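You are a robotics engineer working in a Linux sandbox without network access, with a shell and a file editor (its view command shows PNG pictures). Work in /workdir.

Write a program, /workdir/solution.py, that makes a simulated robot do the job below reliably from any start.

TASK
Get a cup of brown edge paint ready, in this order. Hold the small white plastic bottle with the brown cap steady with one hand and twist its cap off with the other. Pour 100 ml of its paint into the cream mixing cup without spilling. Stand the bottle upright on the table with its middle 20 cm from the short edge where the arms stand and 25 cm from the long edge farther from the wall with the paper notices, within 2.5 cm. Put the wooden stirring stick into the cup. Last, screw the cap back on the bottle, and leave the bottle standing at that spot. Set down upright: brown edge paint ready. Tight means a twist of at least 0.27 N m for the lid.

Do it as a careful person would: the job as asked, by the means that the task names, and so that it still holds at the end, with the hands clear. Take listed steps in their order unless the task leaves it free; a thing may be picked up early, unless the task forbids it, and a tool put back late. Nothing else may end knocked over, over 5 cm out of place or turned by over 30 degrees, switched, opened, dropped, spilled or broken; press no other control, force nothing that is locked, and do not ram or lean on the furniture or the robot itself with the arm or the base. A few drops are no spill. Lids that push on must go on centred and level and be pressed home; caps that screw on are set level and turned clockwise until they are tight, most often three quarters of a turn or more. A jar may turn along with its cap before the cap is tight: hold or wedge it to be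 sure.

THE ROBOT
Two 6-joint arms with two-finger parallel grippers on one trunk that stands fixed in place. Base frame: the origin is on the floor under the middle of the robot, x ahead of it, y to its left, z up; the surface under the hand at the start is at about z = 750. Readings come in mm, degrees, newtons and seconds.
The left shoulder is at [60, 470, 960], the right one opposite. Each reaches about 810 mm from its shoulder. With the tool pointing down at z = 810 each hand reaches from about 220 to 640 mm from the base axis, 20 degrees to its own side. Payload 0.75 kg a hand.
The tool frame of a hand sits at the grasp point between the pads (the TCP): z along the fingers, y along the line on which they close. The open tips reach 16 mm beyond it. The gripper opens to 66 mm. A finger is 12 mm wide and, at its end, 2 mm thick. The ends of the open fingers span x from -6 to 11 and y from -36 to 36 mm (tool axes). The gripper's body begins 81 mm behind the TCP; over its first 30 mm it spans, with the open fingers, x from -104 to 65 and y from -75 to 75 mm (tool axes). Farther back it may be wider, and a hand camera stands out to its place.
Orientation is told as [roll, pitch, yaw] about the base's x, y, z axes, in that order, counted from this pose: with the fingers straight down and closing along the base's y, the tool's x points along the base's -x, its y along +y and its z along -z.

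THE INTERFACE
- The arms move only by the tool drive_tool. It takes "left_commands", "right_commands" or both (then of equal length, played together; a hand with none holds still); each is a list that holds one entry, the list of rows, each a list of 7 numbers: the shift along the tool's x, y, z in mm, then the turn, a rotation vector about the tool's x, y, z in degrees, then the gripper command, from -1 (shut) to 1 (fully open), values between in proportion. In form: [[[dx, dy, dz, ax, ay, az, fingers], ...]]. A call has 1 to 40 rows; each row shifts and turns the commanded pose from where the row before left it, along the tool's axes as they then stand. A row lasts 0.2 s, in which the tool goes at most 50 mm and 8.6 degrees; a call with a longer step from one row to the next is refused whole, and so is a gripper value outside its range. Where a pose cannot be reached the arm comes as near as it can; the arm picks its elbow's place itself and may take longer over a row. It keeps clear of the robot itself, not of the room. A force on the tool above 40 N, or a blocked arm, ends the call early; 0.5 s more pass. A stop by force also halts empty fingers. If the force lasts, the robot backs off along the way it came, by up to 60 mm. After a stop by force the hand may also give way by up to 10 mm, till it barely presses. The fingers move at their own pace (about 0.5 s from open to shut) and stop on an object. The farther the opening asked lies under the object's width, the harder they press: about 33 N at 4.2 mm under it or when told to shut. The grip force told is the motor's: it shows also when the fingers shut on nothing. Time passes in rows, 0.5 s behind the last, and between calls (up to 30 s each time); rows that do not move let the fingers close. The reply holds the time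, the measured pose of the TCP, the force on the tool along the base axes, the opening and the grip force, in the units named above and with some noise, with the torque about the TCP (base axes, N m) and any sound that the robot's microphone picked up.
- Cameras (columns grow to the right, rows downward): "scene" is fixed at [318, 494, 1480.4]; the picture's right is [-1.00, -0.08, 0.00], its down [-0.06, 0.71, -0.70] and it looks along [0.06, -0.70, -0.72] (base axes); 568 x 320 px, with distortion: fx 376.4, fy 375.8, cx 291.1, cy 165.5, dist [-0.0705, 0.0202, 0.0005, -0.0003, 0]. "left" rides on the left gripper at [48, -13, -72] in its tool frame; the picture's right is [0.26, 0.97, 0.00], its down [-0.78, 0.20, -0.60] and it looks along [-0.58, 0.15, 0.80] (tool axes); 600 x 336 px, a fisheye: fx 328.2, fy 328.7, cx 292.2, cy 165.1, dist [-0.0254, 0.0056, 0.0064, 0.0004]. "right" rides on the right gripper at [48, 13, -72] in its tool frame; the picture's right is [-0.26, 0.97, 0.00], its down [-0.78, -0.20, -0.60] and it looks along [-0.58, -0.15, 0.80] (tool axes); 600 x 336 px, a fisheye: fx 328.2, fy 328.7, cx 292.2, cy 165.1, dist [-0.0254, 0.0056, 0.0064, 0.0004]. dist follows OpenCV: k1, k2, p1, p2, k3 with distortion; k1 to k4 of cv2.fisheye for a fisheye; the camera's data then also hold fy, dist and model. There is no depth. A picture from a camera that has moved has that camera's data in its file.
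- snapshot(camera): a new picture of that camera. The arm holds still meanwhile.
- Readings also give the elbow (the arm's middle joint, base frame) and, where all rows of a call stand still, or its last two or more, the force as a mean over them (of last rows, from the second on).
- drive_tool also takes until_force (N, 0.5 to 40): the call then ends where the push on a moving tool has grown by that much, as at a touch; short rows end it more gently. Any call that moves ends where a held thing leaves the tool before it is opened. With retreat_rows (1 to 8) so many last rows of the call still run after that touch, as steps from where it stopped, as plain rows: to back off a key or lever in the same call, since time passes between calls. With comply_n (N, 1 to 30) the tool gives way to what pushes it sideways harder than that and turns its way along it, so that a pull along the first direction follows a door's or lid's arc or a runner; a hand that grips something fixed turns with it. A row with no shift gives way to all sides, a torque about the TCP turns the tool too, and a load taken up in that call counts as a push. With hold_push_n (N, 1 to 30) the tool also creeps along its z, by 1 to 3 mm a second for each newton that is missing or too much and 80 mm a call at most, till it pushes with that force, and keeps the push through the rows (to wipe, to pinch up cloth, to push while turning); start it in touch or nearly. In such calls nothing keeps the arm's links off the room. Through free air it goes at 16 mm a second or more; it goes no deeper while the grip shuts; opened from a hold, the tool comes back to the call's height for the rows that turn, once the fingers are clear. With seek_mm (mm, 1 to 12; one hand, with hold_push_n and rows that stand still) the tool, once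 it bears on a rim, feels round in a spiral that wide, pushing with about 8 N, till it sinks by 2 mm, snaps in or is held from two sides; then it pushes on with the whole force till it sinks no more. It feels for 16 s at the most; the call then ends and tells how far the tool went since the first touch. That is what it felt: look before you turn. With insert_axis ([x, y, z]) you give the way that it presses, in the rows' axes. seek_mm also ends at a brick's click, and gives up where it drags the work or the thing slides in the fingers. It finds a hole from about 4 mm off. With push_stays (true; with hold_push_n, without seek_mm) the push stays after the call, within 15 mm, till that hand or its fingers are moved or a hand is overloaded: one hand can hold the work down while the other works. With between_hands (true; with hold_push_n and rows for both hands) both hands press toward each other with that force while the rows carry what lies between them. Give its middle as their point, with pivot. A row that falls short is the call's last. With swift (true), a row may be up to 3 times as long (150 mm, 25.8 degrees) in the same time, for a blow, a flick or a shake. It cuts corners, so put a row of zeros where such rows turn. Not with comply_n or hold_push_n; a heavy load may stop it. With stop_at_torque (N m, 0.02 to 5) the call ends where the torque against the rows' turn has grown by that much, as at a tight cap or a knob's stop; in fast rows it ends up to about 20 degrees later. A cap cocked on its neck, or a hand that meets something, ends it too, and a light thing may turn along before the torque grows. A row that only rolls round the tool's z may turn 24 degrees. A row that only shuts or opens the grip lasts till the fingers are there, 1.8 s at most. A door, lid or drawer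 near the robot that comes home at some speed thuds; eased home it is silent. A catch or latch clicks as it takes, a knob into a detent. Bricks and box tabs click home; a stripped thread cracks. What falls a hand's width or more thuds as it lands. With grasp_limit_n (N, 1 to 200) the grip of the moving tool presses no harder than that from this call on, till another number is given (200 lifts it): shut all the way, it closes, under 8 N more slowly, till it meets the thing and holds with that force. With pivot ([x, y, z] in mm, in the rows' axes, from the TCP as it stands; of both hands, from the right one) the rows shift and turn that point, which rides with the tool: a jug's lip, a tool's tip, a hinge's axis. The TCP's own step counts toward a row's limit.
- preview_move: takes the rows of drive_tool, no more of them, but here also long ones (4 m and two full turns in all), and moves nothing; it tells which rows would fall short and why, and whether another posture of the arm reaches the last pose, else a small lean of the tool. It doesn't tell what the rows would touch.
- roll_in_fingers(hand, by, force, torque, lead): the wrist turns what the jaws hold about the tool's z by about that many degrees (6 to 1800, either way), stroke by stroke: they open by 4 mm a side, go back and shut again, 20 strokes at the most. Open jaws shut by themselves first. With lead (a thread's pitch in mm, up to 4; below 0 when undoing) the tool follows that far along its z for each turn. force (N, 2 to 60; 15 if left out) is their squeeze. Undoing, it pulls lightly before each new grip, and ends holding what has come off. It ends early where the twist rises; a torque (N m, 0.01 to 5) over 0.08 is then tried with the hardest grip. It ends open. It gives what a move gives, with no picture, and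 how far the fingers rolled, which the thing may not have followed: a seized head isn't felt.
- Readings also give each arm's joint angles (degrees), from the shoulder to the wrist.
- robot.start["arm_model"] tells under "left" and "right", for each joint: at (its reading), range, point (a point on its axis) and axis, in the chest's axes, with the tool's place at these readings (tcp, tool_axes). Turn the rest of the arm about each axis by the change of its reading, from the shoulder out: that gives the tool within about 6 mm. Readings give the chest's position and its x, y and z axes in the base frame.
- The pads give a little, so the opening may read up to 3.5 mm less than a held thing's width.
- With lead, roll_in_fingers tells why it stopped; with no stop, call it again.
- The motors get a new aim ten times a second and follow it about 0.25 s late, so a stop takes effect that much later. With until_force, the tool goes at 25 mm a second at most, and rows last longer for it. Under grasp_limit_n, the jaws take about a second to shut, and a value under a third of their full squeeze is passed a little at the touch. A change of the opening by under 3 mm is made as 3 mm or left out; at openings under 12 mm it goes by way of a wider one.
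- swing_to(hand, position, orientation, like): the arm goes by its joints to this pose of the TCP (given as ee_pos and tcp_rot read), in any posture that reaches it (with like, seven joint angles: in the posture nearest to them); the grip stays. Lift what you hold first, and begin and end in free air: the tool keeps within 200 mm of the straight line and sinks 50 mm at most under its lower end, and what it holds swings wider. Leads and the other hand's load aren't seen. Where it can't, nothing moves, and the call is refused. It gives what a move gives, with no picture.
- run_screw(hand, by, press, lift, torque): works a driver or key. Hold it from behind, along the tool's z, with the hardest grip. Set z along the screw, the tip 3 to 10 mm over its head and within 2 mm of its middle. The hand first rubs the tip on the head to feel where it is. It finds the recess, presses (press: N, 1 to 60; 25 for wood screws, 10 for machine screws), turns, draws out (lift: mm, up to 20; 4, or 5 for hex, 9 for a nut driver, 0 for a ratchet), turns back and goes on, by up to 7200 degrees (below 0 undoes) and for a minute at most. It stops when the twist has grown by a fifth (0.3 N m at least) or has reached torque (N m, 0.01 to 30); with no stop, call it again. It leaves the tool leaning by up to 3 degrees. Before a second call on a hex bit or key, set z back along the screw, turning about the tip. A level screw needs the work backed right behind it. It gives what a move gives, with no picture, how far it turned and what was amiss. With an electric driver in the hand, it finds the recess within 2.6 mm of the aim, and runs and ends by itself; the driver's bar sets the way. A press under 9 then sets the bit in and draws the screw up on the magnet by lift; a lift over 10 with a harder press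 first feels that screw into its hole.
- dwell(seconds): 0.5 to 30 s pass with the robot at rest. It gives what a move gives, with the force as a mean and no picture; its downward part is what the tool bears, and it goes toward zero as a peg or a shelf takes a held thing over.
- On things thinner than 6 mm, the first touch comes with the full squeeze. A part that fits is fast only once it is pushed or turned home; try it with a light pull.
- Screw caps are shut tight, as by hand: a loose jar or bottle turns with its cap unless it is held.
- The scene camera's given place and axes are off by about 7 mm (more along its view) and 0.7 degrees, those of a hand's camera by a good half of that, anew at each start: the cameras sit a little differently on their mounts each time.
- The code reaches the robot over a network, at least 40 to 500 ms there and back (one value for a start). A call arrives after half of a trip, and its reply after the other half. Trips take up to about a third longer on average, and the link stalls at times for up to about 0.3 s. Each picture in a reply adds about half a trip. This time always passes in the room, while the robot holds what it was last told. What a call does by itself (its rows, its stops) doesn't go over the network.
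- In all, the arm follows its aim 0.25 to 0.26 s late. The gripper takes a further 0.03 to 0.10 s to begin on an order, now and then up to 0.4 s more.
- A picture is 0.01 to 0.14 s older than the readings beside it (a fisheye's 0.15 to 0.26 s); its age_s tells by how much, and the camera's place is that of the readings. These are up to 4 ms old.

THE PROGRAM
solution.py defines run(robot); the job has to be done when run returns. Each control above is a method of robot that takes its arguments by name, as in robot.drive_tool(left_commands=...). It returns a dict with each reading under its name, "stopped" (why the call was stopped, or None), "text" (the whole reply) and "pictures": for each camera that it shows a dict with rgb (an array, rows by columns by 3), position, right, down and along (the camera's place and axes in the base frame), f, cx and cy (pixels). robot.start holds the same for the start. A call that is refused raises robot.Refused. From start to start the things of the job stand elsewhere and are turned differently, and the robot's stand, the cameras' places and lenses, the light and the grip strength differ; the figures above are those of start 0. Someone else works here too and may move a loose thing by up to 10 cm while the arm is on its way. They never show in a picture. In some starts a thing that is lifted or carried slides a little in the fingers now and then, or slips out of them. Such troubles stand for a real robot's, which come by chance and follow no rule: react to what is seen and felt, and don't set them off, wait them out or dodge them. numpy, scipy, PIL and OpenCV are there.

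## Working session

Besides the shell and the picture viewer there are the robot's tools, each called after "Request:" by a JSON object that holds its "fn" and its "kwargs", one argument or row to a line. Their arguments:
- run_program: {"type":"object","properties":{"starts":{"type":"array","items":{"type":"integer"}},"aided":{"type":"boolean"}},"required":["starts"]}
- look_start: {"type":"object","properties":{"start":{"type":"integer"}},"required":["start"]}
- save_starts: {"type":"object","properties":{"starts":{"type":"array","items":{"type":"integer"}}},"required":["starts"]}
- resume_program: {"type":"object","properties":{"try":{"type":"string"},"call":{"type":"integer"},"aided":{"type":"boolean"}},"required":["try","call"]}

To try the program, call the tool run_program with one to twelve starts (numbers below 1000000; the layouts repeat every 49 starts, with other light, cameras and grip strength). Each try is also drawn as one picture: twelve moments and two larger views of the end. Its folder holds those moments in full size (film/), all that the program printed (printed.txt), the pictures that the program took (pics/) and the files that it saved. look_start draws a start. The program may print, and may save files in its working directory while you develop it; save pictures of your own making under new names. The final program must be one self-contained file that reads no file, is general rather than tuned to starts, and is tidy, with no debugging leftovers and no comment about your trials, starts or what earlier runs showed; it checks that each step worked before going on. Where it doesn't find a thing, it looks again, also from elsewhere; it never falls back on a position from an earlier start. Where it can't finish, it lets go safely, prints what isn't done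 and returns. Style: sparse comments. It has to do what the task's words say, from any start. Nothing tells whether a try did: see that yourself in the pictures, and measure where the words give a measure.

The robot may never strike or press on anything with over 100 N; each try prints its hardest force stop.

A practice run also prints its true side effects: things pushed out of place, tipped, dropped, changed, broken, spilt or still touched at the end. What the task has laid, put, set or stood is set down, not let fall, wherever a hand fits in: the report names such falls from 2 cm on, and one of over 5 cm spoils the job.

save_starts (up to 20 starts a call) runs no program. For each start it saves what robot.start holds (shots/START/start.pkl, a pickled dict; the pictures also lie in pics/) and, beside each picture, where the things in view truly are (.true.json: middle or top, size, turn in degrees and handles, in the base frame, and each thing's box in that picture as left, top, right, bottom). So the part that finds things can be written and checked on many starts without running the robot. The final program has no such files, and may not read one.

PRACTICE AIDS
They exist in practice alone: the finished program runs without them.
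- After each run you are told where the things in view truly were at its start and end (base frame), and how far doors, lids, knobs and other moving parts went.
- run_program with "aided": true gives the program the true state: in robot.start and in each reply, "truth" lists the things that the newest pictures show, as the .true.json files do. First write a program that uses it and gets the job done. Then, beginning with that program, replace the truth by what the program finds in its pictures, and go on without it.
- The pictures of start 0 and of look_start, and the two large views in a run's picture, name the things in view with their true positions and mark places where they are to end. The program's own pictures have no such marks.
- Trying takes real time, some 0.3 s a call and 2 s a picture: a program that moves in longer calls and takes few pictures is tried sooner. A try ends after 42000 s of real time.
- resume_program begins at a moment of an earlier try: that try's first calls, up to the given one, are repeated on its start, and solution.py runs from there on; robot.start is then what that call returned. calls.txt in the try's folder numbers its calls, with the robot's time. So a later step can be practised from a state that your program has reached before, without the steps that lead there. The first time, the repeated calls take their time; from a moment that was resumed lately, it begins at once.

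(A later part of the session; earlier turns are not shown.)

View /workdir/view/a.png

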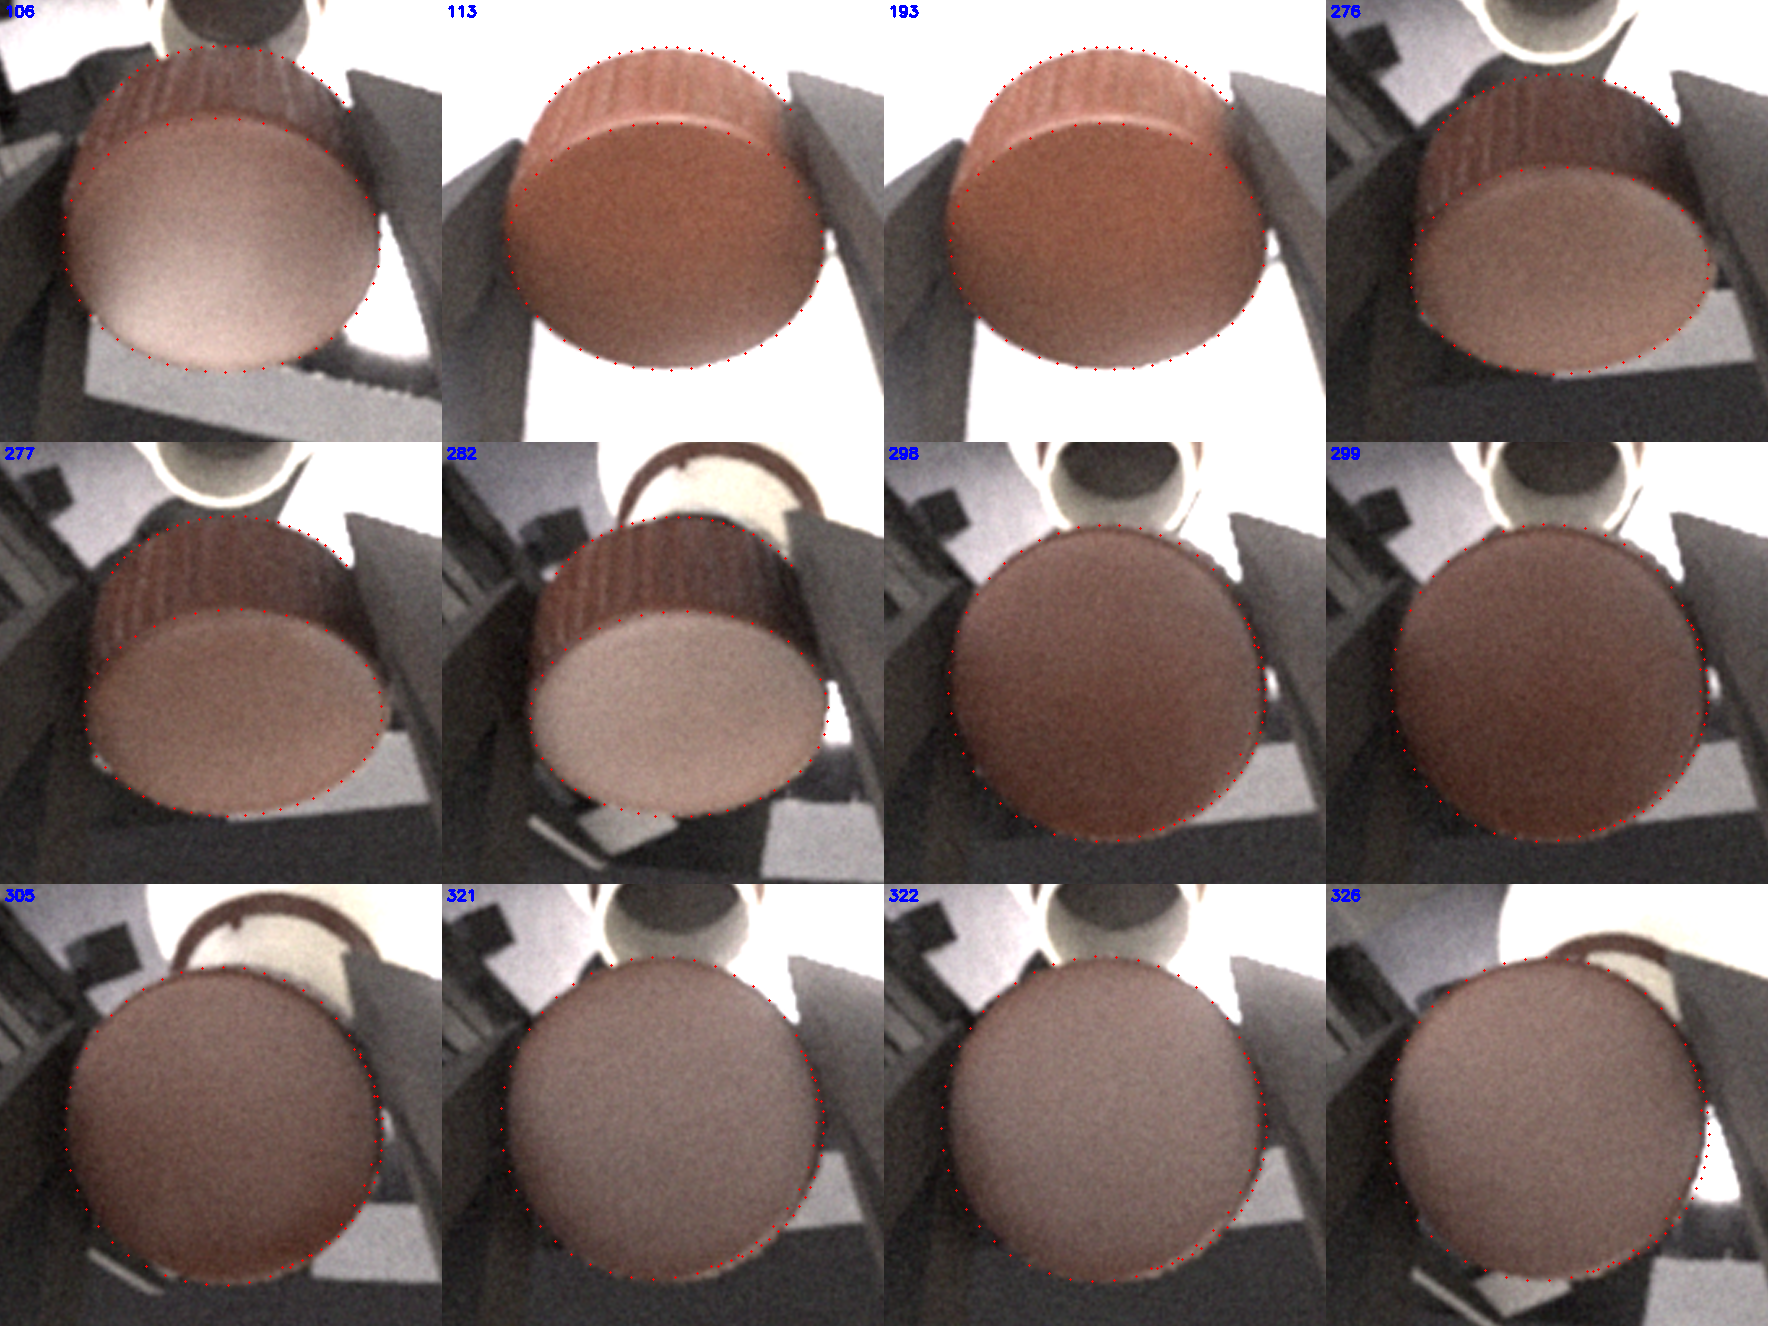

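```bash
cd /workdir; ls dev; wc -l dev/*.py | tail -40; cat dev/finish.py
```

```text
an1.py
base.py
body.py
build.sh
cal1.py
cal2.py
d1.py
d2.py
ed.py
env.py
final.py
final_035.py.txt
final_038.py.txt
final_046.py.txt
fing.py
finish.py
head.py
job.py
jumps.py
lib.py
logw.py
lst.py
m0.txt
m1.txt
m2.py
m2.txt
mock.py
mockall.sh
mos.py
motion.py
notes.py
old
ov.py
plan.py
pm.py
pr.sh
q1.py
q10.py
q11.py
q12.py
q13.py
q14.py
q15.py
q16.py
q17.py
q18.py
q19.py
q2.py
q20.py
q21.py
q22.py
q23.py
q24.py
q3.py
q4.py
q5.py
q6.py
q7.py
q8.py
q9.py
shapes.py
steps.py
t1.py
t2.py
t3.py
t4.py
t5.py
t6.py
t7.py
t8.py
t9.py
tries.sh
vision.py
wrap.py
x3.py
x4.py
x5.py
x6.py
x7.py
    14 dev/q12.py
    14 dev/q13.py
    21 dev/q14.py
    18 dev/q15.py
    11 dev/q16.py
     5 dev/q17.py
    17 dev/q18.py
     9 dev/q19.py
     6 dev/q2.py
    28 dev/q20.py
     8 dev/q21.py
    23 dev/q22.py
    16 dev/q23.py
    14 dev/q24.py
    12 dev/q3.py
    11 dev/q4.py
     8 dev/q5.py
    20 dev/q6.py
    11 dev/q7.py
    18 dev/q8.py
     6 dev/q9.py
   366 dev/shapes.py
   514 dev/steps.py
    10 dev/t1.py
    18 dev/t2.py
     9 dev/t3.py
    32 dev/t4.py
    16 dev/t5.py
    17 dev/t6.py
    26 dev/t7.py
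    16 dev/t8.py
    19 dev/t9.py
   163 dev/vision.py
    45 dev/wrap.py
    34 dev/x3.py
    56 dev/x4.py
    39 dev/x5.py
    15 dev/x6.py
    29 dev/x7.py
  3489 total

    def stick_grasps(self, stick):
        for end, roll, slant in itertools.product((0, 180), (0, 180), (0, 15, 30, 45)):
            R = aim(stick[2] + end, 90 - slant, roll)
            tip = np.r_[stick[:2], TABLE] - STICK_GRIP * rz(stick[2] + end)[:, 0] - R @ [-2 if roll else 8, 0, 16.5]
            yield 0.3 * abs(slant - 25) + 0.15 * roll, [(tip + high * UP, R) for high in (90, 60, 30, 0, -6)], (end, roll, slant)

    def stick_grasp(self, arm, stick):
        return self.rank(arm, self.stick_grasps(stick), need=6, width=32, load=NOTHING, touching=("table", "arm"))

    def rakes(self):
        """Ways to draw the stick sideways with both fingertips, to where it can be taken."""
        for side, length in itertools.product((90, -90), (25, 40, 60, 80, 110)):
            out = rz(self.stick[2] + side)[:, 0]
            after = np.r_[(self.stick - length * out)[:2], self.stick[2]]
            points, grasp = stick_outline(after)[0], self.stick_grasp(self.left, after)
            free = min(np.linalg.norm((points - thing)[:, :2], axis=1).min() for thing in (self.cup, self.mouth)) > 42
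            overhang = 1 - self.on_table(points, 0, 600).mean()
            for lean, roll in itertools.product((5, 12, 20, 28, 36), (0, 180)) if grasp and free and overhang < 0.38 else ():
                R = aim(self.stick[2] + side, 90 - lean, roll)
                tip = np.r_[self.stick[:2], TABLE] - R @ [-2 if roll else 8, 0, 16.5]
                places = [(20, 70), (20, 10), (20, -4), (8 - length, -4), (14 - length, 20), (14 - length, 70)]
                yield grasp[0] + 0.2 * length + 0.3 * lean + 60 * overhang, [(tip + far * out + high * UP, R) for far, high in places], out * (length + 12)

    def rake(self, path, draw):
        arm = self.left
        arm.grip(60)
        self.travel(arm, path[0])
        self.check(arm, arm.go(*arm.fk(path[1]), speed=10, settle=1.0))
        if self.press_down(arm, 13, 28):
            self.check(arm, arm.go(arm.p - draw - 1.5 * UP, least=0.4, speed=4, free=False))
            note("raked", arm.p, arm.force)  #D
            arm.relax()
        self.check(arm, arm.go(arm.p + 6 * unit(draw) + 70 * UP, least=0.4, speed=8, free=False))

    def sight_stick(self, arm, reach):
        heading = self.stick[2]
        found = self.spot_stick(self.look(arm.name), self.stick, reach + 100)
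        self.stick[2] = heading + wrap(2 * (self.stick[2] - heading)) / 2
        note("stick", found, self.stick, np.array(find_stick.share))  #D
        return found

    def pinch_stick(self, arm, path, way):
        """Go down round the stick's end, grip and lift; tells whether the hand has it."""
        aimed = self.stick.copy()
        note("pinch", arm.name, way)  #D
        arm.grip(32)
        self.travel(arm, path[0])
        if not self.sight_stick(arm, 110) or norm(self.stick - aimed) > 25:
            return False
        for stage, high in ((2, 0), (3, 10)):
            p, R = next(poses for _, poses, tag in self.stick_grasps(self.stick) if tag == way)[stage]
            self.check(arm, arm.go(p + high * UP, R, speed=10, settle=1.0))
            if stage == 2 and (not self.sight_stick(arm, 20) or norm(self.stick - aimed) > 35):
                break
        else:
            if self.press_down(arm, 13, 28):
                self.check(arm, arm.go(arm.p - 1.5 * UP, least=0, speed=4, free=False))
                arm.grip(0)
                note("stick width", arm.width, arm.force, arm.p - p)  #D
                along = rz(self.stick[2] + way[0])[:, 0]
                arm.tip, arm.along = (np.array([*self.stick[:2], arm.p[2] - p[2] + TABLE + 2]) + 75 * along - arm.p) @ arm.R, along @ arm.R
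                arm.up = UP @ arm.R
                if 9 < arm.width < 17 and not arm.go(arm.fk(arm.goal)[0] + 70 * UP, speed=8, free=False) and arm.width > 9:
                    arm.holds, arm.load = "stick", chain(arm.tip - 7 * arm.along, arm.tip - 143 * arm.along, [8] * 10)
                    return True
        arm.grip(32)
        self.check(arm, arm.go([*arm.p[:2], TABLE + 110], least=0.4, speed=12, free=False))
        return False

    def lay_down(self, arm, cost=lambda p, R: 0):
        """Put the stick or the cap on a free part of the table."""
        places = [place for place in self.free_places(self.spot())[::7] if norm((place - self.mouth)[:2]) > 110]
        poses = [(place, rz(turn) @ self.upright(arm)) for place in places for turn in range(0, 360, 45)]
        choices = [(cost(p, R), [(p + high * UP, R) for high in (100, 35, 10)], None)
                   for p, R in poses if self.on_table(placed(arm.load, p, R)[:, :3], 20, 330).all()]
        path, _ = self.plan(arm, choices, "a free place", need=5, width=66, touching=("table",))
        self.travel(arm, path[0])
        self.check(arm, arm.follow(path[1:2], speed=10))
        if not self.press_down(arm, 12, 45):
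            raise Stuck(f"the {arm.holds} does not come to rest on the table")
        if arm.holds == "cap":
            self.cap = arm.p + arm.R @ arm.load[0, :3]
        self.let_go(arm)

    def lay_cap_aside(self):
        things = np.vstack([self.cup, self.mouth, self.spot(), self.spot() + 110 * unit(self.left.shoulder - self.spot())])

        def crowding(p, _):
            gaps = np.linalg.norm((things - p)[:, :2], axis=1)
            return (np.maximum(0, 170 - gaps) ** 2).sum() / 60 + (0 if self.stick is None else max(0, 130 - norm((p - self.stick)[:2])))

        self.lay_down(self.right, crowding)

    def fetch_stick(self):
        """With the right hand, move the stick to where the left one can take it."""
        arm = self.right

        def awkward(p, R):
            grasp = self.stick_grasp(self.left, [*(p + R @ (arm.tip - 75 * arm.along))[:2], bearing(R @ arm.along)])
            return grasp[0] if grasp else 500

        if arm.holds == "cap":
            self.lay_cap_aside()
        grasp = not arm.holds and self.stick_grasp(arm, self.stick)
        if arm.holds or grasp and self.pinch_stick(arm, *grasp[1:]):
            self.lay_down(arm, awkward)

    def take_stick(self):
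        """End with the stick in the left hand, beyond whose reach it is first raked or fetched nearer."""
        left, right = self.left, self.right
        for _ in range(8):
            note("stick", self.stick)  #D
            grasp = not right.holds == "stick" and self.stick_grasp(left, self.stick)
            rake = not grasp and right.holds == "cap" and self.rank(left, self.rakes(), need=5, width=60, touching=("table",))
            if grasp and self.pinch_stick(left, *grasp[1:]):
                return
            if rake:
                self.rake(*rake[1:])
            elif not grasp:
                self.fetch_stick()
            self.find_again("stick", left if grasp or rake else right)
        raise Stuck("the stick could not be picked up")

    def insertions(self):
        arm = self.left
        for azimuth, slope, spin in itertools.product(range(0, 360, 30), (8, 16), range(0, 360, 15)):
            out = rz(azimuth)[:, 0]
            down = rz(azimuth) @ ry(slope) @ -UP
            R = rot(spin * down) @ between(arm.along, down)
            tip = self.cup - slope / 2 * out - (CUP - CUP_FLOOR - 5) * UP
            nearness = out @ unit((self.mouth - self.cup) * [1, 1, 0]) + out @ unit((self.left.shoulder - self.mouth) * [1, 1, 0]) / 2
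            poses = [(tip - R @ arm.tip + high * UP, R) for high in (125, 80, 40, 0)]
            yield 8 * nearness - 0.3 * slope + 12, poses, (R, tip - self.cup, out)

    def over_cup(self):
        """Hold the stick over the cup, once that is seen to stand where it was aimed at."""
        arm = self.left
        self.cup_moved()
        for _ in range(4):
            path, way = self.plan(arm, self.insertions(), "the cup", need=5, load=arm.load[-3:])
            self.travel(arm, path[0])
            moved = self.cup_moved()
            if moved is None:
                poses = self.viewpoints(self.right, self.cup, (260, 330), (35, 50), range(180, 360, 20), ((-0.33, -0.3),))
                moved = self.cup_moved(self.peer(self.right, poses, cup_outline(Lathe(self.cup, UP, self.right.shoulder))[0][::3]))
                self.park(self.right)
            if not moved:
                return way
        raise Stuck("the cup does not stay in its place")

    def dip_stick(self):
        arm = self.left
        R, tip, out = self.over_cup()
        self.look("left")  #D
        self.check(arm, arm.go(self.cup + tip - R @ arm.tip + 105 * UP, R, speed=8, settle=2.0))
        self.check(arm, arm.go(self.cup + tip - R @ arm.tip, speed=8))
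        self.look("left")  #D
        arm.relax()
        arm.grip(24, rows=3)
        arm.grip(50, rows=3)
        arm.holds, arm.load, self.handle = None, NOTHING, self.cup + 40 * out + 36 * UP
        p = arm.fk(arm.goal)[0]
        self.check(arm, arm.go(p - 35 * R[:, 2], least=0.6, speed=6))
        self.check(arm, arm.go(p - 50 * R[:, 2] + 50 * UP, least=0, speed=12))
        arm.grip(66)

    def sight_handle(self, view):
        cup = find_cup(view, grid(self.cup, [32, 32, 8 * view.fisheye], 4), 4)
        top = cup and find_handle(view, cup.place)
        note("handle", cup and cup.place, top, cup and find_handle.score)  #D
        if top is not None:
            self.handle = self.cup + top - cup.place
        return top is not None

    def put_stick_in(self):
        arm = self.left
        if not arm.holds:
            self.park(arm)
            if self.right.holds == "stick" or self.scan(self.spot_stick, arm):
                self.handle = None
                self.take_stick()
        if arm.holds:
            self.dip_stick()
        if not self.sight_handle(self.look("left")) and not self.scan(self.sight_handle, arm):
            raise Stuck("the stick is not seen in the cup")

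    def pinch_cap(self):
        """Take the cap from the table; tells whether the hand has it."""
        arm, aimed = self.right, self.cap
        path, R = self.plan(arm, self.cap_grasps(self.cap + 3 * UP, (0, 15, 30)), "the cap", need=5, touching=("table", "cap"))
        self.travel(arm, path[0])
        for reach, high in ((130, 40), (20, 18), (10, 18), (10, 18)):
            if not self.spot_cap(self.look("right"), self.cap, reach) or norm((self.cap - aimed)[:2]) > 20:
                break
            self.check(arm, arm.go(self.cap + high * UP - CAP_DEPTH * R[:, 2], R, speed=8, settle=0.7))
        else:
            if self.press_down(arm, 12, 30):
                self.check(arm, arm.go(arm.p - 1.5 * UP, least=0, speed=4, free=False))
                arm.grip(0)
                arm.up, arm.load = UP @ arm.R, np.array([[0, 0, CAP_DEPTH, 19]])
                if arm.width > 28 and not arm.go(arm.p + 70 * UP, speed=8, free=False):
                    arm.holds, self.cap = "cap", None
                    return True
        arm.grip(66)
        self.check(arm, arm.go([*arm.p[:2], TABLE + 110], least=0.4, speed=12, free=False))
        return False

    def take_cap(self):
        """End with the cap square in the right hand; from afar it is taken aslant and first laid down nearer."""
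        arm = self.right
        if self.left.holds:
            self.set_down(self.mouth)
        self.park(self.left)
        arm.grip(66)
        for _ in range(5):
            self.find_again("cap", arm)
            if self.pinch_cap():
                if arm.up[2] < -0.99:
                    return self.park(arm)
                self.lay_cap_aside()
        raise Stuck("the cap could not be picked up")

    def cap_in_hand(self):
        arm, view = self.right, self.own_view(self.right)
        hide_hand(view, arm, np.zeros(3), np.eye(3), but_cap=True)
        found = find_held_cap(view, arm.load[0, :3])
        note("cap in hand", found and (found.place, np.degrees(-found.axis[0]), found.share), arm.load[0, :3])  #D
        if found:
            arm.load[0, :3], arm.up = found.place, found.axis

    def cap_opening(self):
        return self.right.load[0, :3] - 8 * self.right.up

    def cap_offset(self):
        """Where the held cap's opening is, from the bottle's mouth."""
        return self.right.p + self.right.R @ self.cap_opening() - self.mouth

    def cap_pose(self, R, axis, tilt, aside, high, along=0):
        """The right hand's pose with the cap tilted about axis, its opening so far toward its low side and so high over the mouth."""
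        R = rot(tilt * axis) @ R @ between(self.right.up, -UP)
        return self.mouth + aside * np.cross(axis, UP) + high * UP + along * axis - R @ self.cap_opening(), R

    def hooks(self):
        for cost, _, R in self.cap_grasps(self.mouth + CAP_SEAT * UP, (0,), -140):
            for axis in (R[:, 0], -R[:, 0]):
                poses = [self.cap_pose(R, axis, *at) for at in ((0, 0, 60), (HOOK, 2.5, 22), (HOOK, -5, -6), (0, 0, -15))]
                yield cost - 10 * np.cross(axis, UP) @ self.left.R[:, 2], poses, (R, axis)

    def seat_cap(self):
        """Hook the tilted cap's low side over the neck, then level it; tells whether it sank on."""
        arm = self.right
        path, way = self.plan(arm, self.hooks(), "the bottle's mouth", touching=("bottle", "arm"))
        self.travel(arm, path[0])
        self.cap_in_hand()
        if not self.sight_bottle(arm, 36):
            raise Stuck("the bottle's mouth is not in sight")
        self.check(arm, arm.go(*self.cap_pose(*way, HOOK, 2.5, 22), speed=8, settle=1.0))
        self.sight_bottle(arm, 6)
        self.check(arm, arm.go(*self.cap_pose(*way, HOOK, 2.5, 8), speed=4, settle=0.7))
        for at in ((HOOK, 2.5, -3), (HOOK, -2, -4.5, 2.5), (HOOK, -3.5, -5.5, -2.5), (HOOK, -5, -6), (0, -4, -7.5), (0, 0, -14)):
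            self.check(arm, arm.go(*self.cap_pose(*way, *at), speed=2, turn=1.5, free=False))
            note("hook", self.cap_offset(), arm.force.round())  #D
        self.look("right")  #D
        return self.cap_offset()[2] < -4.5

    def centre_on_cap(self):
        """Grip the seated cap anew, so that the wrist turns it about its own axis."""
        arm, left = self.right, self.left
        arm.relax()
        on_bottle = (arm.p + arm.R @ arm.load[0, :3] - left.p) @ left.R
        arm.grip(50, rows=2)
        cap = left.p + left.R @ on_bottle
        self.look("right")  #D
        self.check(arm, arm.go(cap + CAP_DEPTH * UP, between(arm.R[:, 2], -UP) @ arm.R, speed=4, settle=0.7))
        self.look("right")  #D
        arm.relax()
        arm.grip(0)
        arm.load[0, :3], arm.up = (cap - arm.p) @ arm.R * [1, 0, 1], -UP
        self.check(arm, arm.go(arm.p - (self.cap_offset()[2] + 14) * UP, speed=2, free=False))
        note("centred", arm.load[0, :3], arm.width, self.cap_offset(), arm.force.round())  #D
        self.look("right")  #D

    def tighten(self):
        """Turn the cap till it resists firmly; tells whether it went far enough for that to mean tight."""
        arm, turned, slack, twists, seat = self.right, 0, 3, [0], self.cap_offset()
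        while turned < 700 and twists[-1] < TWIST and sum(twist > 0.25 for twist in twists) < 30:
            before = arm.q[5]
            if before > 160:
                arm.relax()
                if self.pull_cap():
                    return False
                self.shift_grip(-150)
                continue
            if slack < 3:
                self.roll(np.clip((TWIST + 0.06 - arm.twist) / WRIST_SPRING, 0.6, 3))
                slack = slack + 1 if abs(arm.twist) < 0.13 else 0
            elif self.roll(min(168 - before, 50), 5 if turned < 180 else 1.5, stop_at_torque=0.12):
                slack = 0
            turned += arm.q[5] - before
            twists.append(arm.twist)
            note("twist", turned, arm.twist, self.cap_offset(), arm.reply.get("sound"))  #D
            # A cap that only lies on the rim wanders off as it turns.
            if norm((self.cap_offset() - seat)[:2]) > 8:
                return False
        self.look("right")  #D
        print(f"[{turned:.0f}]", end=" ")  #D
        self.tightness = max(twists)
        return turned > 180 and self.tightness > 0.34

    def screw_cap(self):
        arm = self.right
        if not arm.holds and not self.capped:
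            self.take_cap()
        self.uncap()
        for _ in range(5):
            if self.seat_cap():
                arm.holds = "thread"
                if abs(arm.load[0, 0]) > OFF_CENTRE or abs(arm.up[0]) > 0.03:
                    self.centre_on_cap()
                if self.tighten():
                    self.capped = True
                    return
                if arm.holds == "thread":
                    self.unscrew()
            arm.relax()
            self.check(arm, arm.go(arm.p + 45 * UP, speed=6, free=False))
        raise Stuck("the cap does not take the thread")

    def leave(self):
        left, right = self.left, self.right
        if right.holds:
            self.let_go(right)
        self.park(right)
        if left.holds:
            self.set_down(self.spot())
        self.park(left)
        for allowed in (12, 15, 20):
            if self.off_spot() < allowed:
                return
            self.carry_by_cap(self.spot())
        raise Stuck("the bottle does not stay at its spot")

    def recover(self):
        """See what the hands still hold, and draw them back unless that is the bottle."""
        left, right = self.left, self.right
        lost = [arm.holds for arm in (left, right) if arm.width < 6]
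        for arm in (right, left):
            arm.relax()
            if arm.width < 6:
                arm.holds, arm.load = None, NOTHING
        if right.holds == "bottle":
            self.press_down(right, 3, 150)
            self.bottle_put(right.p + right.R @ right.mouth)
            self.let_go(right)
        if right.holds == "thread" and not (left.holds and self.pull_cap()):
            self.capped = True
            self.let_go(right)
        for arm in (right, left):
            if arm.holds == "bottle":
                continue
            if not arm.holds and arm.fingers < -0.9:
                arm.grip(min(66, arm.width + 20))
            if arm.holds and arm.p[2] < TABLE + 220:
                arm.go(arm.p + 110 * UP, least=0, speed=10, free=False)
            elif arm.p[2] < TABLE + 220:
                self.back_off(arm, 60)
            self.park(arm)
            if not arm.holds:
                arm.grip(66)
        if "bottle" in lost:
            self.seek("bottle", left)
        if "cap" in lost:
            self.scan(self.spot_cap, right)

    def attempt(self, step):
        for self.setbacks in range(4):
            try:
                if self.setbacks:
                    self.recover()
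                step()
                return True
            except Exception as trouble:
                print(f"{step.__name__}: {trouble}")
                note("TROUBLE", traceback.format_exc()[-700:])  #D
        return False

    def give_up(self):
        with contextlib.suppress(Stuck):
            self.recover()
        if self.left.holds == "bottle":
            self.set_down(self.work_spot() if self.bottle_lifted() and self.hindrance(self.cup) > 150 else self.spot())
        for arm in self.arms.values():
            if arm.holds:
                self.lay_down(arm)
            self.park(arm)


def run(robot):
    job = Job(robot)
    steps = {job.survey: "find the bottle, the cup and the spot", job.make_room: "clear the way to the spot",
             job.uncap: "twist the cap off", job.pour: "pour 100 ml into the cup", job.stand_bottle: "stand the bottle at its spot",
             job.put_stick_in: "put the stick into the cup", job.screw_cap: "screw the cap back on", job.leave: "leave the bottle at its spot"}
    undone = list(itertools.dropwhile(job.attempt, steps))
    if undone:
        job.attempt(job.give_up)
    for fault in job.faults + [steps[step] for step in undone]:
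        print("Not done:", fault)
    if not undone and not job.faults:
        print(f"Brown edge paint ready: {job.poured:.0f} ml in the cup, the cap turned to {job.tightness:.2f} N m, "
              f"the bottle {job.off_spot():.0f} mm from its spot.")
```

```bash
cd /workdir; cat dev/motion.py
```

```text
import collections
import contextlib
import itertools
import math

import cv2
import numpy as np

UP = np.array([0.0, 0.0, 1.0])
DOWN = np.diag([-1.0, 1.0, -1.0])
NOTHING = np.zeros((0, 4))


def rot(v):
    return cv2.Rodrigues(np.radians(np.asarray(v, float)))[0]


def rotvec(R):
    w = np.array([R[2, 1] - R[1, 2], R[0, 2] - R[2, 0], R[1, 0] - R[0, 1]]) / 2
    s, c = np.linalg.norm(w), (np.trace(R) - 1) / 2
    if s < 1e-4 and c < 0:
        return np.degrees(cv2.Rodrigues(R)[0].ravel())
    return w * math.degrees(math.atan2(s, c)) / max(s, 1e-12)


def rx(a):
    c, s = math.cos(math.radians(a)), math.sin(math.radians(a))
    return np.array([[1, 0, 0], [0, c, -s], [0, s, c]])


def ry(a):
    c, s = math.cos(math.radians(a)), math.sin(math.radians(a))
    return np.array([[c, 0, s], [0, 1, 0], [-s, 0, c]])


def rz(a):
    c, s = math.cos(math.radians(a)), math.sin(math.radians(a))
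    return np.array([[c, -s, 0], [s, c, 0], [0, 0, 1]])


def unit(v):
    v = np.asarray(v, float)
    return v / np.maximum(np.linalg.norm(v, axis=-1, keepdims=True), 1e-12)


def norm(v):
    return float(np.linalg.norm(v))


def between(a, b):
    """The least turn that takes direction a to direction b."""
    w = np.cross(a, b)
    return rot(unit(w) * math.degrees(math.atan2(norm(w), a @ b)))


def bearing(v):
    return math.degrees(math.atan2(v[1], v[0]))


def aim(heading, pitch, roll=0.0):
    """Tool axes with z toward heading, pitched down, and the camera underneath."""
    return rz(heading) @ ry(pitch - 90) @ DOWN @ rz(roll)


def wrap(a):
    return (a + 180.0) % 360.0 - 180.0


class Stuck(Exception):
    pass


class Arm:
    FLANGE = np.array([[0.0, 0, 1], [0, 1, 0], [-1, 0, 0]])
    UPPER, FORE, HAND, CRANK = 305.9, 300.0, 200.0, 11.31
    LOW = np.array([-172.0, -100, 16, -172, -102, -172])
    HIGH = np.array([172.0, 68.5, 170, 172, 123, 172])
    LAG = np.array([[-0.15, -0.55, -0.65, -0.25, 0.05, -0.25], [0.15, 1.6, 0.35, 0.25, 0.5, 0.25]])
    SPREAD = np.array([0.25, 1.1, 0.5, 0.3, 0.5, 0.3])
    FINE = np.array([0.05, 0.07, 0.1, 0.2, 0.2, 0.2])

    def __init__(self, robot, name):
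        self.robot, self.name = robot, name
        self.sign = np.array([-1, 1, 1, -1, 1, -1]) if name == "left" else np.ones(6)
        self.shoulder = np.array([60.0, 470.0 if name == "left" else -470.0, 960.0])
        self.fingers, self.lag, self.offset = 1.0, self.LAG.copy(), np.zeros(6)
        self.other, self.holds, self.load = None, None, NOTHING
        self.read(robot.start)
        self.resync()

    def forward(self, q):
        turn = rz(q[0])
        elbow = self.shoulder + self.UPPER * (turn @ ry(q[1] + self.CRANK - 90))[:, 0]
        fore = turn @ ry(q[1] + q[2] - 90)
        R = fore @ rx(q[3]) @ ry(q[4]) @ rx(q[5]) @ self.FLANGE
        return elbow + self.FORE * fore[:, 0] + self.HAND * R[:, 2], R

    def inverse(self, p, R, near):
        d = p - self.HAND * R[:, 2] - self.shoulder
        bend = math.acos(max(-1, min(1, (d @ d - self.UPPER**2 - self.FORE**2) / (2 * self.UPPER * self.FORE))))
        rise = math.atan2(d[2], math.hypot(d[0], d[1])) + math.atan2(self.FORE * math.sin(bend), self.UPPER + self.FORE * math.cos(bend))
        arm = [bearing(d), 90 - self.CRANK - math.degrees(rise), math.degrees(bend) + self.CRANK]
        W = (rz(arm[0]) @ ry(arm[1] + arm[2] - 90)).T @ R @ self.FLANGE.T
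        b = math.degrees(math.acos(max(-1, min(1, W[0, 0]))))
        a, c = math.degrees(math.atan2(W[1, 0], -W[2, 0])), math.degrees(math.atan2(W[0, 1], W[0, 2]))
        wrists = np.array([(a, b, c), (a + 180, -b, c + 180)])
        wrists[:, ::2] = near[3::2] + wrap(wrists[:, ::2] - near[3::2])
        return np.r_[arm, wrists[np.abs(wrists - near[3:]).sum(1).argmin()]]

    def span(self, point):
        return norm((point - self.shoulder)[:2])

    def fk(self, q):
        """The tool's true pose at these joint readings, which are off by self.offset."""
        return self.forward(q + self.offset)

    def ik(self, p, R, near, slack=0.0):
        q = self.inverse(p, R, near + self.offset) - self.offset
        return q if (q > self.LOW - slack).all() and (q < self.HIGH + slack).all() else None

    def balls(self, q=None, width=None, load=None):
        q = self.q if q is None else q
        p, R = self.fk(q)
        elbow = self.shoulder + self.UPPER * (rz(q[0]) @ ry(q[1] + self.CRANK - 90))[:, 0]
        hand = hand_balls(self.width if width is None else width, np.sign(self.shoulder[1]))
        return np.vstack([chain(p - self.HAND * R[:, 2], elbow, [32, 38, 42, 32, 28, 28, 32, 42]),
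                          chain(elbow, self.shoulder, [42, 40, 36, 36, 36, 45]), placed(np.vstack([hand, self.load if load is None else load]), p, R)])

    def strain(self, path):
        """A cost for nearing a straight wrist, a straight elbow or a joint's end."""
        q = np.array(path)
        ends = np.maximum(0, 9 - np.minimum(q - self.LOW, self.HIGH - q)).sum(1)
        return float((np.maximum(0, 22 - np.abs(q[:, 4])) + 0.6 * np.maximum(0, 45 - q[:, 2]) + 2 * ends).max())

    def traces(self, poses, start):
        """Joint paths through the poses: onward from start, or else one for each posture of the wrist."""
        firsts = [start]
        if start is None:
            q = self.inverse(*poses[0], np.zeros(6))
            firsts = [wrap(q), wrap(q * [1, 1, 1, 1, -1, 1] + [0, 0, 0, 180, 0, 180])]
        for q in firsts:
            path = []
            for p, R in poses:
                q, last = self.ik(p, R, q), q
                if q is None or np.abs(q - last).max() > 70:
                    break
                path.append(q)
            else:
                yield path

    def folded(self, inward):
        return np.array([inward * self.sign[0], -40, 135, 0, 80, np.clip(self.goal[5], -90, 90)])

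    def detours(self, start, q):
        """Joint paths to q, more or less raised, on which the wrist is only straightened while it does not turn."""
        if start[4] * q[4] > (200 if np.abs(q - start)[[3, 5]].max() > 25 else 0):
            yield [start, q]
        for raised in itertools.product((0, 12, 25, 40), repeat=2):
            ends = np.array([start, q]) - np.outer(raised, [0, 1, 0, 0, 0, 0])
            side, spare = np.sign(ends[:, 4]), np.maximum(np.abs(ends[:, 4]) - 20, 0)
            ends[:, 1], ends[:, 4] = np.maximum(ends[:, 1], -70), side * (20 + spare)
            if side[0] == side[1]:
                yield [start, *ends, q]
            for share in (spare[0] / max(spare.sum(), 1), 0, 1) if side[0] != side[1] else ():
                middle = np.tile(ends[0] + share * (ends[1] - ends[0]), (2, 1))
                middle[:, 4] = 20 * side
                yield [start, ends[0], *middle, ends[1], q]

    def read(self, reply):
        roll, pitch, yaw = reply[self.name + "_tcp_rot"]
        joints = np.delete(np.array(reply[self.name + "_joint angles"], float), 2) * self.sign
        self.q = self.inverse(np.array(reply[self.name + "_ee_pos"], float), rz(yaw) @ ry(pitch) @ rx(roll) @ DOWN, joints)
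        self.p, self.R = self.fk(self.q)
        self.reply, self.width = reply, reply[self.name + "_grip_width"]
        self.twist = -np.array(reply[self.name + "_torque"]) @ self.R[:, 2]
        self.force = np.array(reply.get(self.name + "_mean force", reply[self.name + "_ft_force"]), float)  #D

    def call(self, control, **arguments):
        reply = getattr(self.robot, control)(**arguments)
        self.read(reply)
        self.other.read(reply)

    def resync(self):
        self.cmd, self.goal = self.q.copy(), self.q.copy()

    def rows(self, path):
        rows, last = [], self.cmd
        for q in path:
            (p, R), (p1, R1) = self.forward(last), self.forward(q)
            n = int(max(np.linalg.norm(p1 - p) / 46, np.linalg.norm(rotvec(R.T @ R1)) / 8.3)) + 1
            for step in np.linspace(last, q, n + 1)[1:]:
                p1, R1 = self.forward(step)
                rows.append([*map(float, R.T @ (p1 - p)), *map(float, rotvec(R.T @ R1)), float(self.fingers)])
                p, R = p1, R1
            last = q
        return rows

    def play(self, path, **options):
        """Run a path of joint commands; tells why it was stopped, if it was."""
        rows = self.rows(path)
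        for i in range(0, len(rows), 40):
            self.call("drive_tool", **{self.name + "_commands": [rows[i:i + 40]]}, **options)
            if self.reply["stopped"]:
                self.resync()
                return self.reply["stopped"]
            if any("out of reach" in key for key in self.reply):
                note("FELL SHORT", [v for k, v in self.reply.items() if "reach" in k])  #D
                return self.swing(self.q) or "a pose was out of reach"
        self.cmd = np.array(path[-1])
        if np.abs(self.cmd - self.q).max() > 25:
            self.cmd, self.goal = [self.inverse(*self.forward(q), self.q) for q in (self.cmd, self.goal)]
        return None

    def swing(self, q):
        """Go to q by the joints, which also sets the commanded pose anew."""
        command = q - self.lag.mean(0)
        p, R = self.forward(command)
        R = R @ DOWN
        angles = [bearing(R[2, :0:-1]), -math.degrees(math.asin(np.clip(R[2, 0], -1, 1))), bearing(R[:, 0])]
        self.call("swing_to", hand=self.name, position=p.tolist(), orientation=angles, like=np.insert(q * self.sign, 2, 0).tolist())
        self.cmd, self.goal = (self.q, self.q) if self.reply["stopped"] else (command, q)
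        return self.reply["stopped"]

    def pace(self, points, speed, turn):
        """Resample a chain of joint positions into rows, easing in and out."""
        points = np.array(points)
        fine = np.vstack([np.linspace(a, b, max(2, int(np.abs(b - a).max() / 2) + 2))[:-1]
                          for a, b in zip(points, points[1:])] + [points[-1:]])
        poses = [self.fk(q) for q in fine]
        cost = [max(np.linalg.norm(b[0] - a[0]) / speed, np.linalg.norm(rotvec(a[1].T @ b[1])) / turn,
                    np.abs(qb - qa).max() / 9, 1e-6) for a, b, qa, qb in zip(poses, poses[1:], fine, fine[1:])]
        along = np.r_[0, np.cumsum(cost)]
        n = int(math.ceil(along[-1])) + (2 if along[-1] > 0.6 else 0)
        steps = np.minimum(np.minimum(np.arange(1, n + 1), np.arange(n, 0, -1)) / 2.5, 1)
        at = np.cumsum(steps) / steps.sum() * along[-1]
        return np.array([np.interp(at, along, fine[:, j]) for j in range(6)]).T

    def line(self, p, R):
        """The joint path along a straight line to this pose, as far as the arm reaches, and what share of the line that is."""
        path, (p0, R0) = [self.goal], self.fk(self.goal)
        turn = rotvec(R0.T @ R)
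        n = int(max(norm(p - p0) / 8, norm(turn) / 3)) + 1
        for t in np.arange(1, n + 1) / n:
            q = self.ik(p0 + t * (p - p0), R0 @ rot(t * turn), path[-1], 1.4)
            if q is None:
                break
            path.append(q)
        return path, (len(path) - 1) / n

    def drive(self, path, free=True, **options):
        """Lead each joint by the lag that its friction causes, and in free air learn that lag."""
        at, command, way, commands = self.q, self.cmd, np.zeros(6), []
        turned = at
        for q in path:
            step = np.sign(q - at) * (np.abs(q - at) > self.FINE)
            turned = np.where(step * way < 0, at, turned)
            way, at = np.where(step != 0, step, way), np.where(step != 0, q, at)
            command = np.where(step > 0, q - self.lag[0], np.where(step < 0, q - self.lag[1], command))
            commands.append(command)
        self.goal = np.array(path[-1])
        stopped = self.play(commands, **options)
        if free and not stopped:
            short = at - self.q
            stuck = (self.q - turned) * way < 0.05
            change = np.where(stuck, way * np.maximum(np.abs(short), 0.08 * (self.LAG[1] - self.LAG[0])), 0.7 * short)
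            self.lag = np.clip(self.lag - change * [way > 0, way < 0], self.LAG - self.SPREAD, self.LAG + self.SPREAD)
        return stopped

    def follow(self, points, speed=30.0, turn=6.0, **options):
        points = np.array([self.goal, *points])
        # Rows cannot take the wrist through straight.
        for i in np.flatnonzero(points[:-1, 4] * points[1:, 4] < 0):
            a, b = points[i:i + 2]
            before, after = [a + (b - a) * np.clip((a[4] - bend * np.sign(a[4])) / (a[4] - b[4]), 0, 1) for bend in (20, -20)]
            return (self.follow([*points[1:i + 1], before], speed, turn, **options) or self.swing(after)
                    or self.follow(points[i + 1:], speed, turn, **options))
        return self.drive(self.pace(points, speed, turn), **options)

    def go(self, p, R=None, settle=0.0, least=1.0, **options):
        path, share = self.line(np.asarray(p, float), self.fk(self.goal)[1] if R is None else R)
        if share < least:
            raise Stuck(f"the {self.name} hand cannot reach {np.round(p)}")
        stopped = self.follow(path, **options)
        if settle and not stopped:
            self.settle(settle)
        return stopped

    def settle(self, tolerance):
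        """Close in on the goal; sticky joints overshoot, so less is asked with each try."""
        p, R = self.fk(self.goal)
        for enough in tolerance * np.array([1, 1, 1, 1.3, 1.7, 2.1, 2.5]):
            if norm(self.p - p) < enough and norm(rotvec(R.T @ self.R)) < 0.6 * enough:
                break
            self.drive([self.goal])

    def relax(self):
        """Command the middle of each joint's friction band, so that the arm does not creep."""
        self.play([self.q - self.lag.mean(0)])
        self.goal = self.q.copy()

    def grip(self, opening, rows=1, **options):
        self.fingers = float(np.clip(opening / 33.0 - 1, -1, 1))
        return self.play([self.cmd] * rows, **options)
```

```bash
cd /workdir; cat dev/plan.py dev/body.py
```

```text
class Room:
    """Where the things are, and how the arms get round them."""

    def __init__(self, robot):
        self.robot, self.left, self.right = robot, Arm(robot, "left"), Arm(robot, "right")
        self.left.other, self.right.other = self.right, self.left
        self.arms = {"left": self.left, "right": self.right}
        self.mouth = self.cup = self.stick = self.handle = self.cap = None
        self.setbacks, self.dice = 0, np.random.default_rng(0)

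    def gap(self, arm, q, other, width=None, load=None, touching=()):
        balls = arm.balls(q, width, load)
        low = balls[:BODY_BALLS] if "table" in touching else balls
        outside = np.maximum(np.maximum(PLATFORM[0] - balls[:, :3], balls[:, :3] - PLATFORM[1]), 0)
        # Beyond the strip of table that the job uses lie other things, to be passed well above.
        floor = TABLE + np.clip(-330 - low[:, 1], 0, 110)
        gaps = [2 * (low[:, 2] - low[:, 3] - floor).min() + 5, (np.linalg.norm(outside, axis=1) - balls[:, 3]).min() + 8]
        if "arm" not in touching:
            gaps.append(ball_gap(balls, other) - 5)
        if self.cup is not None and "cup" not in touching:
            gaps.append(post_gap(balls, self.cup, 35))
        if self.mouth is not None and "bottle" not in (*touching, arm.holds, arm.other.holds):
            gaps += [post_gap(balls, self.mouth + 3 * UP, 17), post_gap(balls, self.mouth - 36 * UP, 28)]
        if self.handle is not None:
            gaps.append(post_gap(balls, self.handle, 28))
        if self.cap is not None and "cap" not in touching:
            gaps.append(post_gap(balls, self.cap + 8 * UP, 17))
        return min(gaps)

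    def rank(self, arm, choices, need=10, want=40, start=None, other=None, bent=0, **how):
        """Of choices (cost, poses, tag), the one with the best joint path, as (cost, path, tag), or None; bent asks for a side of the wrist."""
        other, best = arm.other.balls() if other is None else other, None
        # After a setback, other ways and narrower ones are tried, too.
        need, whim = need * (1 - 0.2 * self.setbacks), lambda: 5 * self.setbacks * self.dice.uniform(-1, 1)
        paths = [(cost + whim() + arm.strain(path) + 0.02 * np.abs(path[0] - arm.goal).sum(), path, tag)
                 for cost, poses, tag in choices for path in arm.traces(poses, start) if bent * path[-1][4] >= 0]
        for cost, path, tag in sorted(paths, key=lambda choice: choice[0]):
            if best and cost >= best[0]:
                break
            gap = want
            for q in path[::-1]:
                gap = min(gap, self.gap(arm, q, other, **how))
                if gap < need:
                    break
            if gap >= need and (not best or cost + want - gap < best[0]):
                best = cost + want - gap, path, tag
                self.last_gap = gap  #D
        return best

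    def plan(self, arm, choices, purpose, **how):
        best = self.rank(arm, choices, **how)
        if best is None:
            raise Stuck(f"the {arm.name} hand finds no clear way to {purpose}")
        note("plan", purpose, round(best[0]), "gap", round(self.last_gap), best[1][-1].round())  #D
        return best[1:]

    def way(self, arm, q, paths):
        """The best of these joint paths to q, if one is clear."""
        other, best = arm.other.balls(), None
        ends = [self.gap(arm, end, other) for end in (arm.goal, q)]
        for length, path in sorted(((np.abs(np.diff(path, axis=0)) @ [1, 1, 1, 0.3, 0.3, 0.3]).sum(), np.array(path).tolist()) for path in paths):
            if best and length >= best[0]:
                break
            steps = arm.pace(path, 25, 10)
            places = np.array([arm.fk(step)[0] for step in steps])
            wanted = np.minimum(45, np.min([end + 0.25 * np.linalg.norm(places - arm.fk(at)[0], axis=1)
                                            for end, at in zip(ends, (arm.goal, q))], 0))
            gaps = np.array([self.gap(arm, step, other) for step in steps])
            cost = length + 6 * max((wanted - gaps).max(), 0)
            if gaps.min() > min(12, min(ends) - 4) and (not best or cost < best[0]):
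                best = cost, path

    def travel(self, arm, q):
        home = arm.folded(-15)
        roundabout = (a + b[1:] for a, b in itertools.product(list(arm.detours(arm.goal, home))[::4], list(arm.detours(home, q))[::3]))
        path = self.way(arm, q, arm.detours(arm.goal, q)) or self.way(arm, q, roundabout)
        if not path:
            raise Stuck(f"the {arm.name} hand finds no clear way")
        self.check(arm, arm.follow(path[1:], speed=36, turn=8))

    def check(self, arm, stopped):
        if stopped:
            raise Stuck(f"the {arm.name} hand was stopped: {stopped}")

    def park(self, arm):
        """Fold the arm where it hides least of the table from the scene camera."""
        eye, table = np.array(self.robot.start["pictures"]["scene"]["position"]), grid([450, -40, TABLE + 50], [250, 250, 0], 50)
        self.travel(arm, max(map(arm.folded, (10, -15, 35)), key=lambda q: in_sight(eye, table, arm.balls(q)).mean()))

    def viewpoints(self, arm, target, distances, rises, azimuths, spots=((0, -0.17),)):
        """Tool poses from which the hand's camera has the target at one of those spots of its picture."""
        eye, axes = arm.camera
        for spot, distance, rise, azimuth in itertools.product(spots, distances, rises, azimuths):
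            ray, back = unit([*spot, 1]) @ axes, rz(azimuth) @ ry(-rise)[:, 0]
            first = between(ray, -back)
            for spin in range(0, 360, 20):
                R = rot(spin * back) @ first
                if R[2, 2] < -0.15:
                    yield target + distance * back - R @ eye, R


BODY_BALLS = 25


def hand_balls(width, side):
    """Balls (x, y, z, radius) that cover a gripper, in its tool frame."""
    finger = [(3, 2, 11, 5.5), (3, 4.5, 1, 8.5), *[(3 + s * x, y, z, r) for s in (1, -1) for x, y, z, r in
                                                    ((5, 8, -12, 9), (10, 12, -26, 11), (16, 17, -44, 14), (14, 19, -62, 14))]]
    body = [*[(0, y, -87, 23) for y in (-58, -32, 0, 32, 58)], (0, 0, -105, 35), (-85, 0, -108, 33), (-50, 0, -112, 20),
            (54, -13 * side, -80, 16), (0, 0, -145, 32), (0, 0, -190, 32)]
    return np.array(body + [(x, s * (width / 2 + y), z, r) for s in (1, -1) for x, y, z, r in finger], float)


def placed(balls, p, R):
    return np.c_[balls[:, :3] @ R.T + p, balls[:, 3]]


def chain(a, b, radii):
    return np.c_[np.linspace(a, b, len(radii)), radii]


def bottle_balls(mouth, axis):
    depths, radii = np.array([[7, 22, 50, 68, 88, 108, 128], [17, 19, 29, 30, 30, 30, 31]])
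    return np.c_[mouth - np.outer(depths, axis), radii]


def post_gap(balls, top, radius):
    out, above = np.linalg.norm(balls[:, :2] - top[:2], axis=1) - radius, balls[:, 2] - top[2]
    return (np.hypot(np.maximum(out, 0), np.maximum(above, 0)) + np.minimum(np.maximum(out, above), 0) - balls[:, 3]).min()


def ball_gap(a, b):
    return (np.linalg.norm(a[:, None, :3] - b[:, :3], axis=-1) - a[:, 3:] - b[:, 3]).min()


def in_sight(eye, P, balls):
    rays, centres = P - eye, balls[:, :3] - eye
    share = np.clip(rays @ centres.T / (rays * rays).sum(1)[:, None], 0, 1)
    return (np.linalg.norm(share[..., None] * rays[:, None] - centres, axis=-1) > balls[:, 3]).all(1)
```

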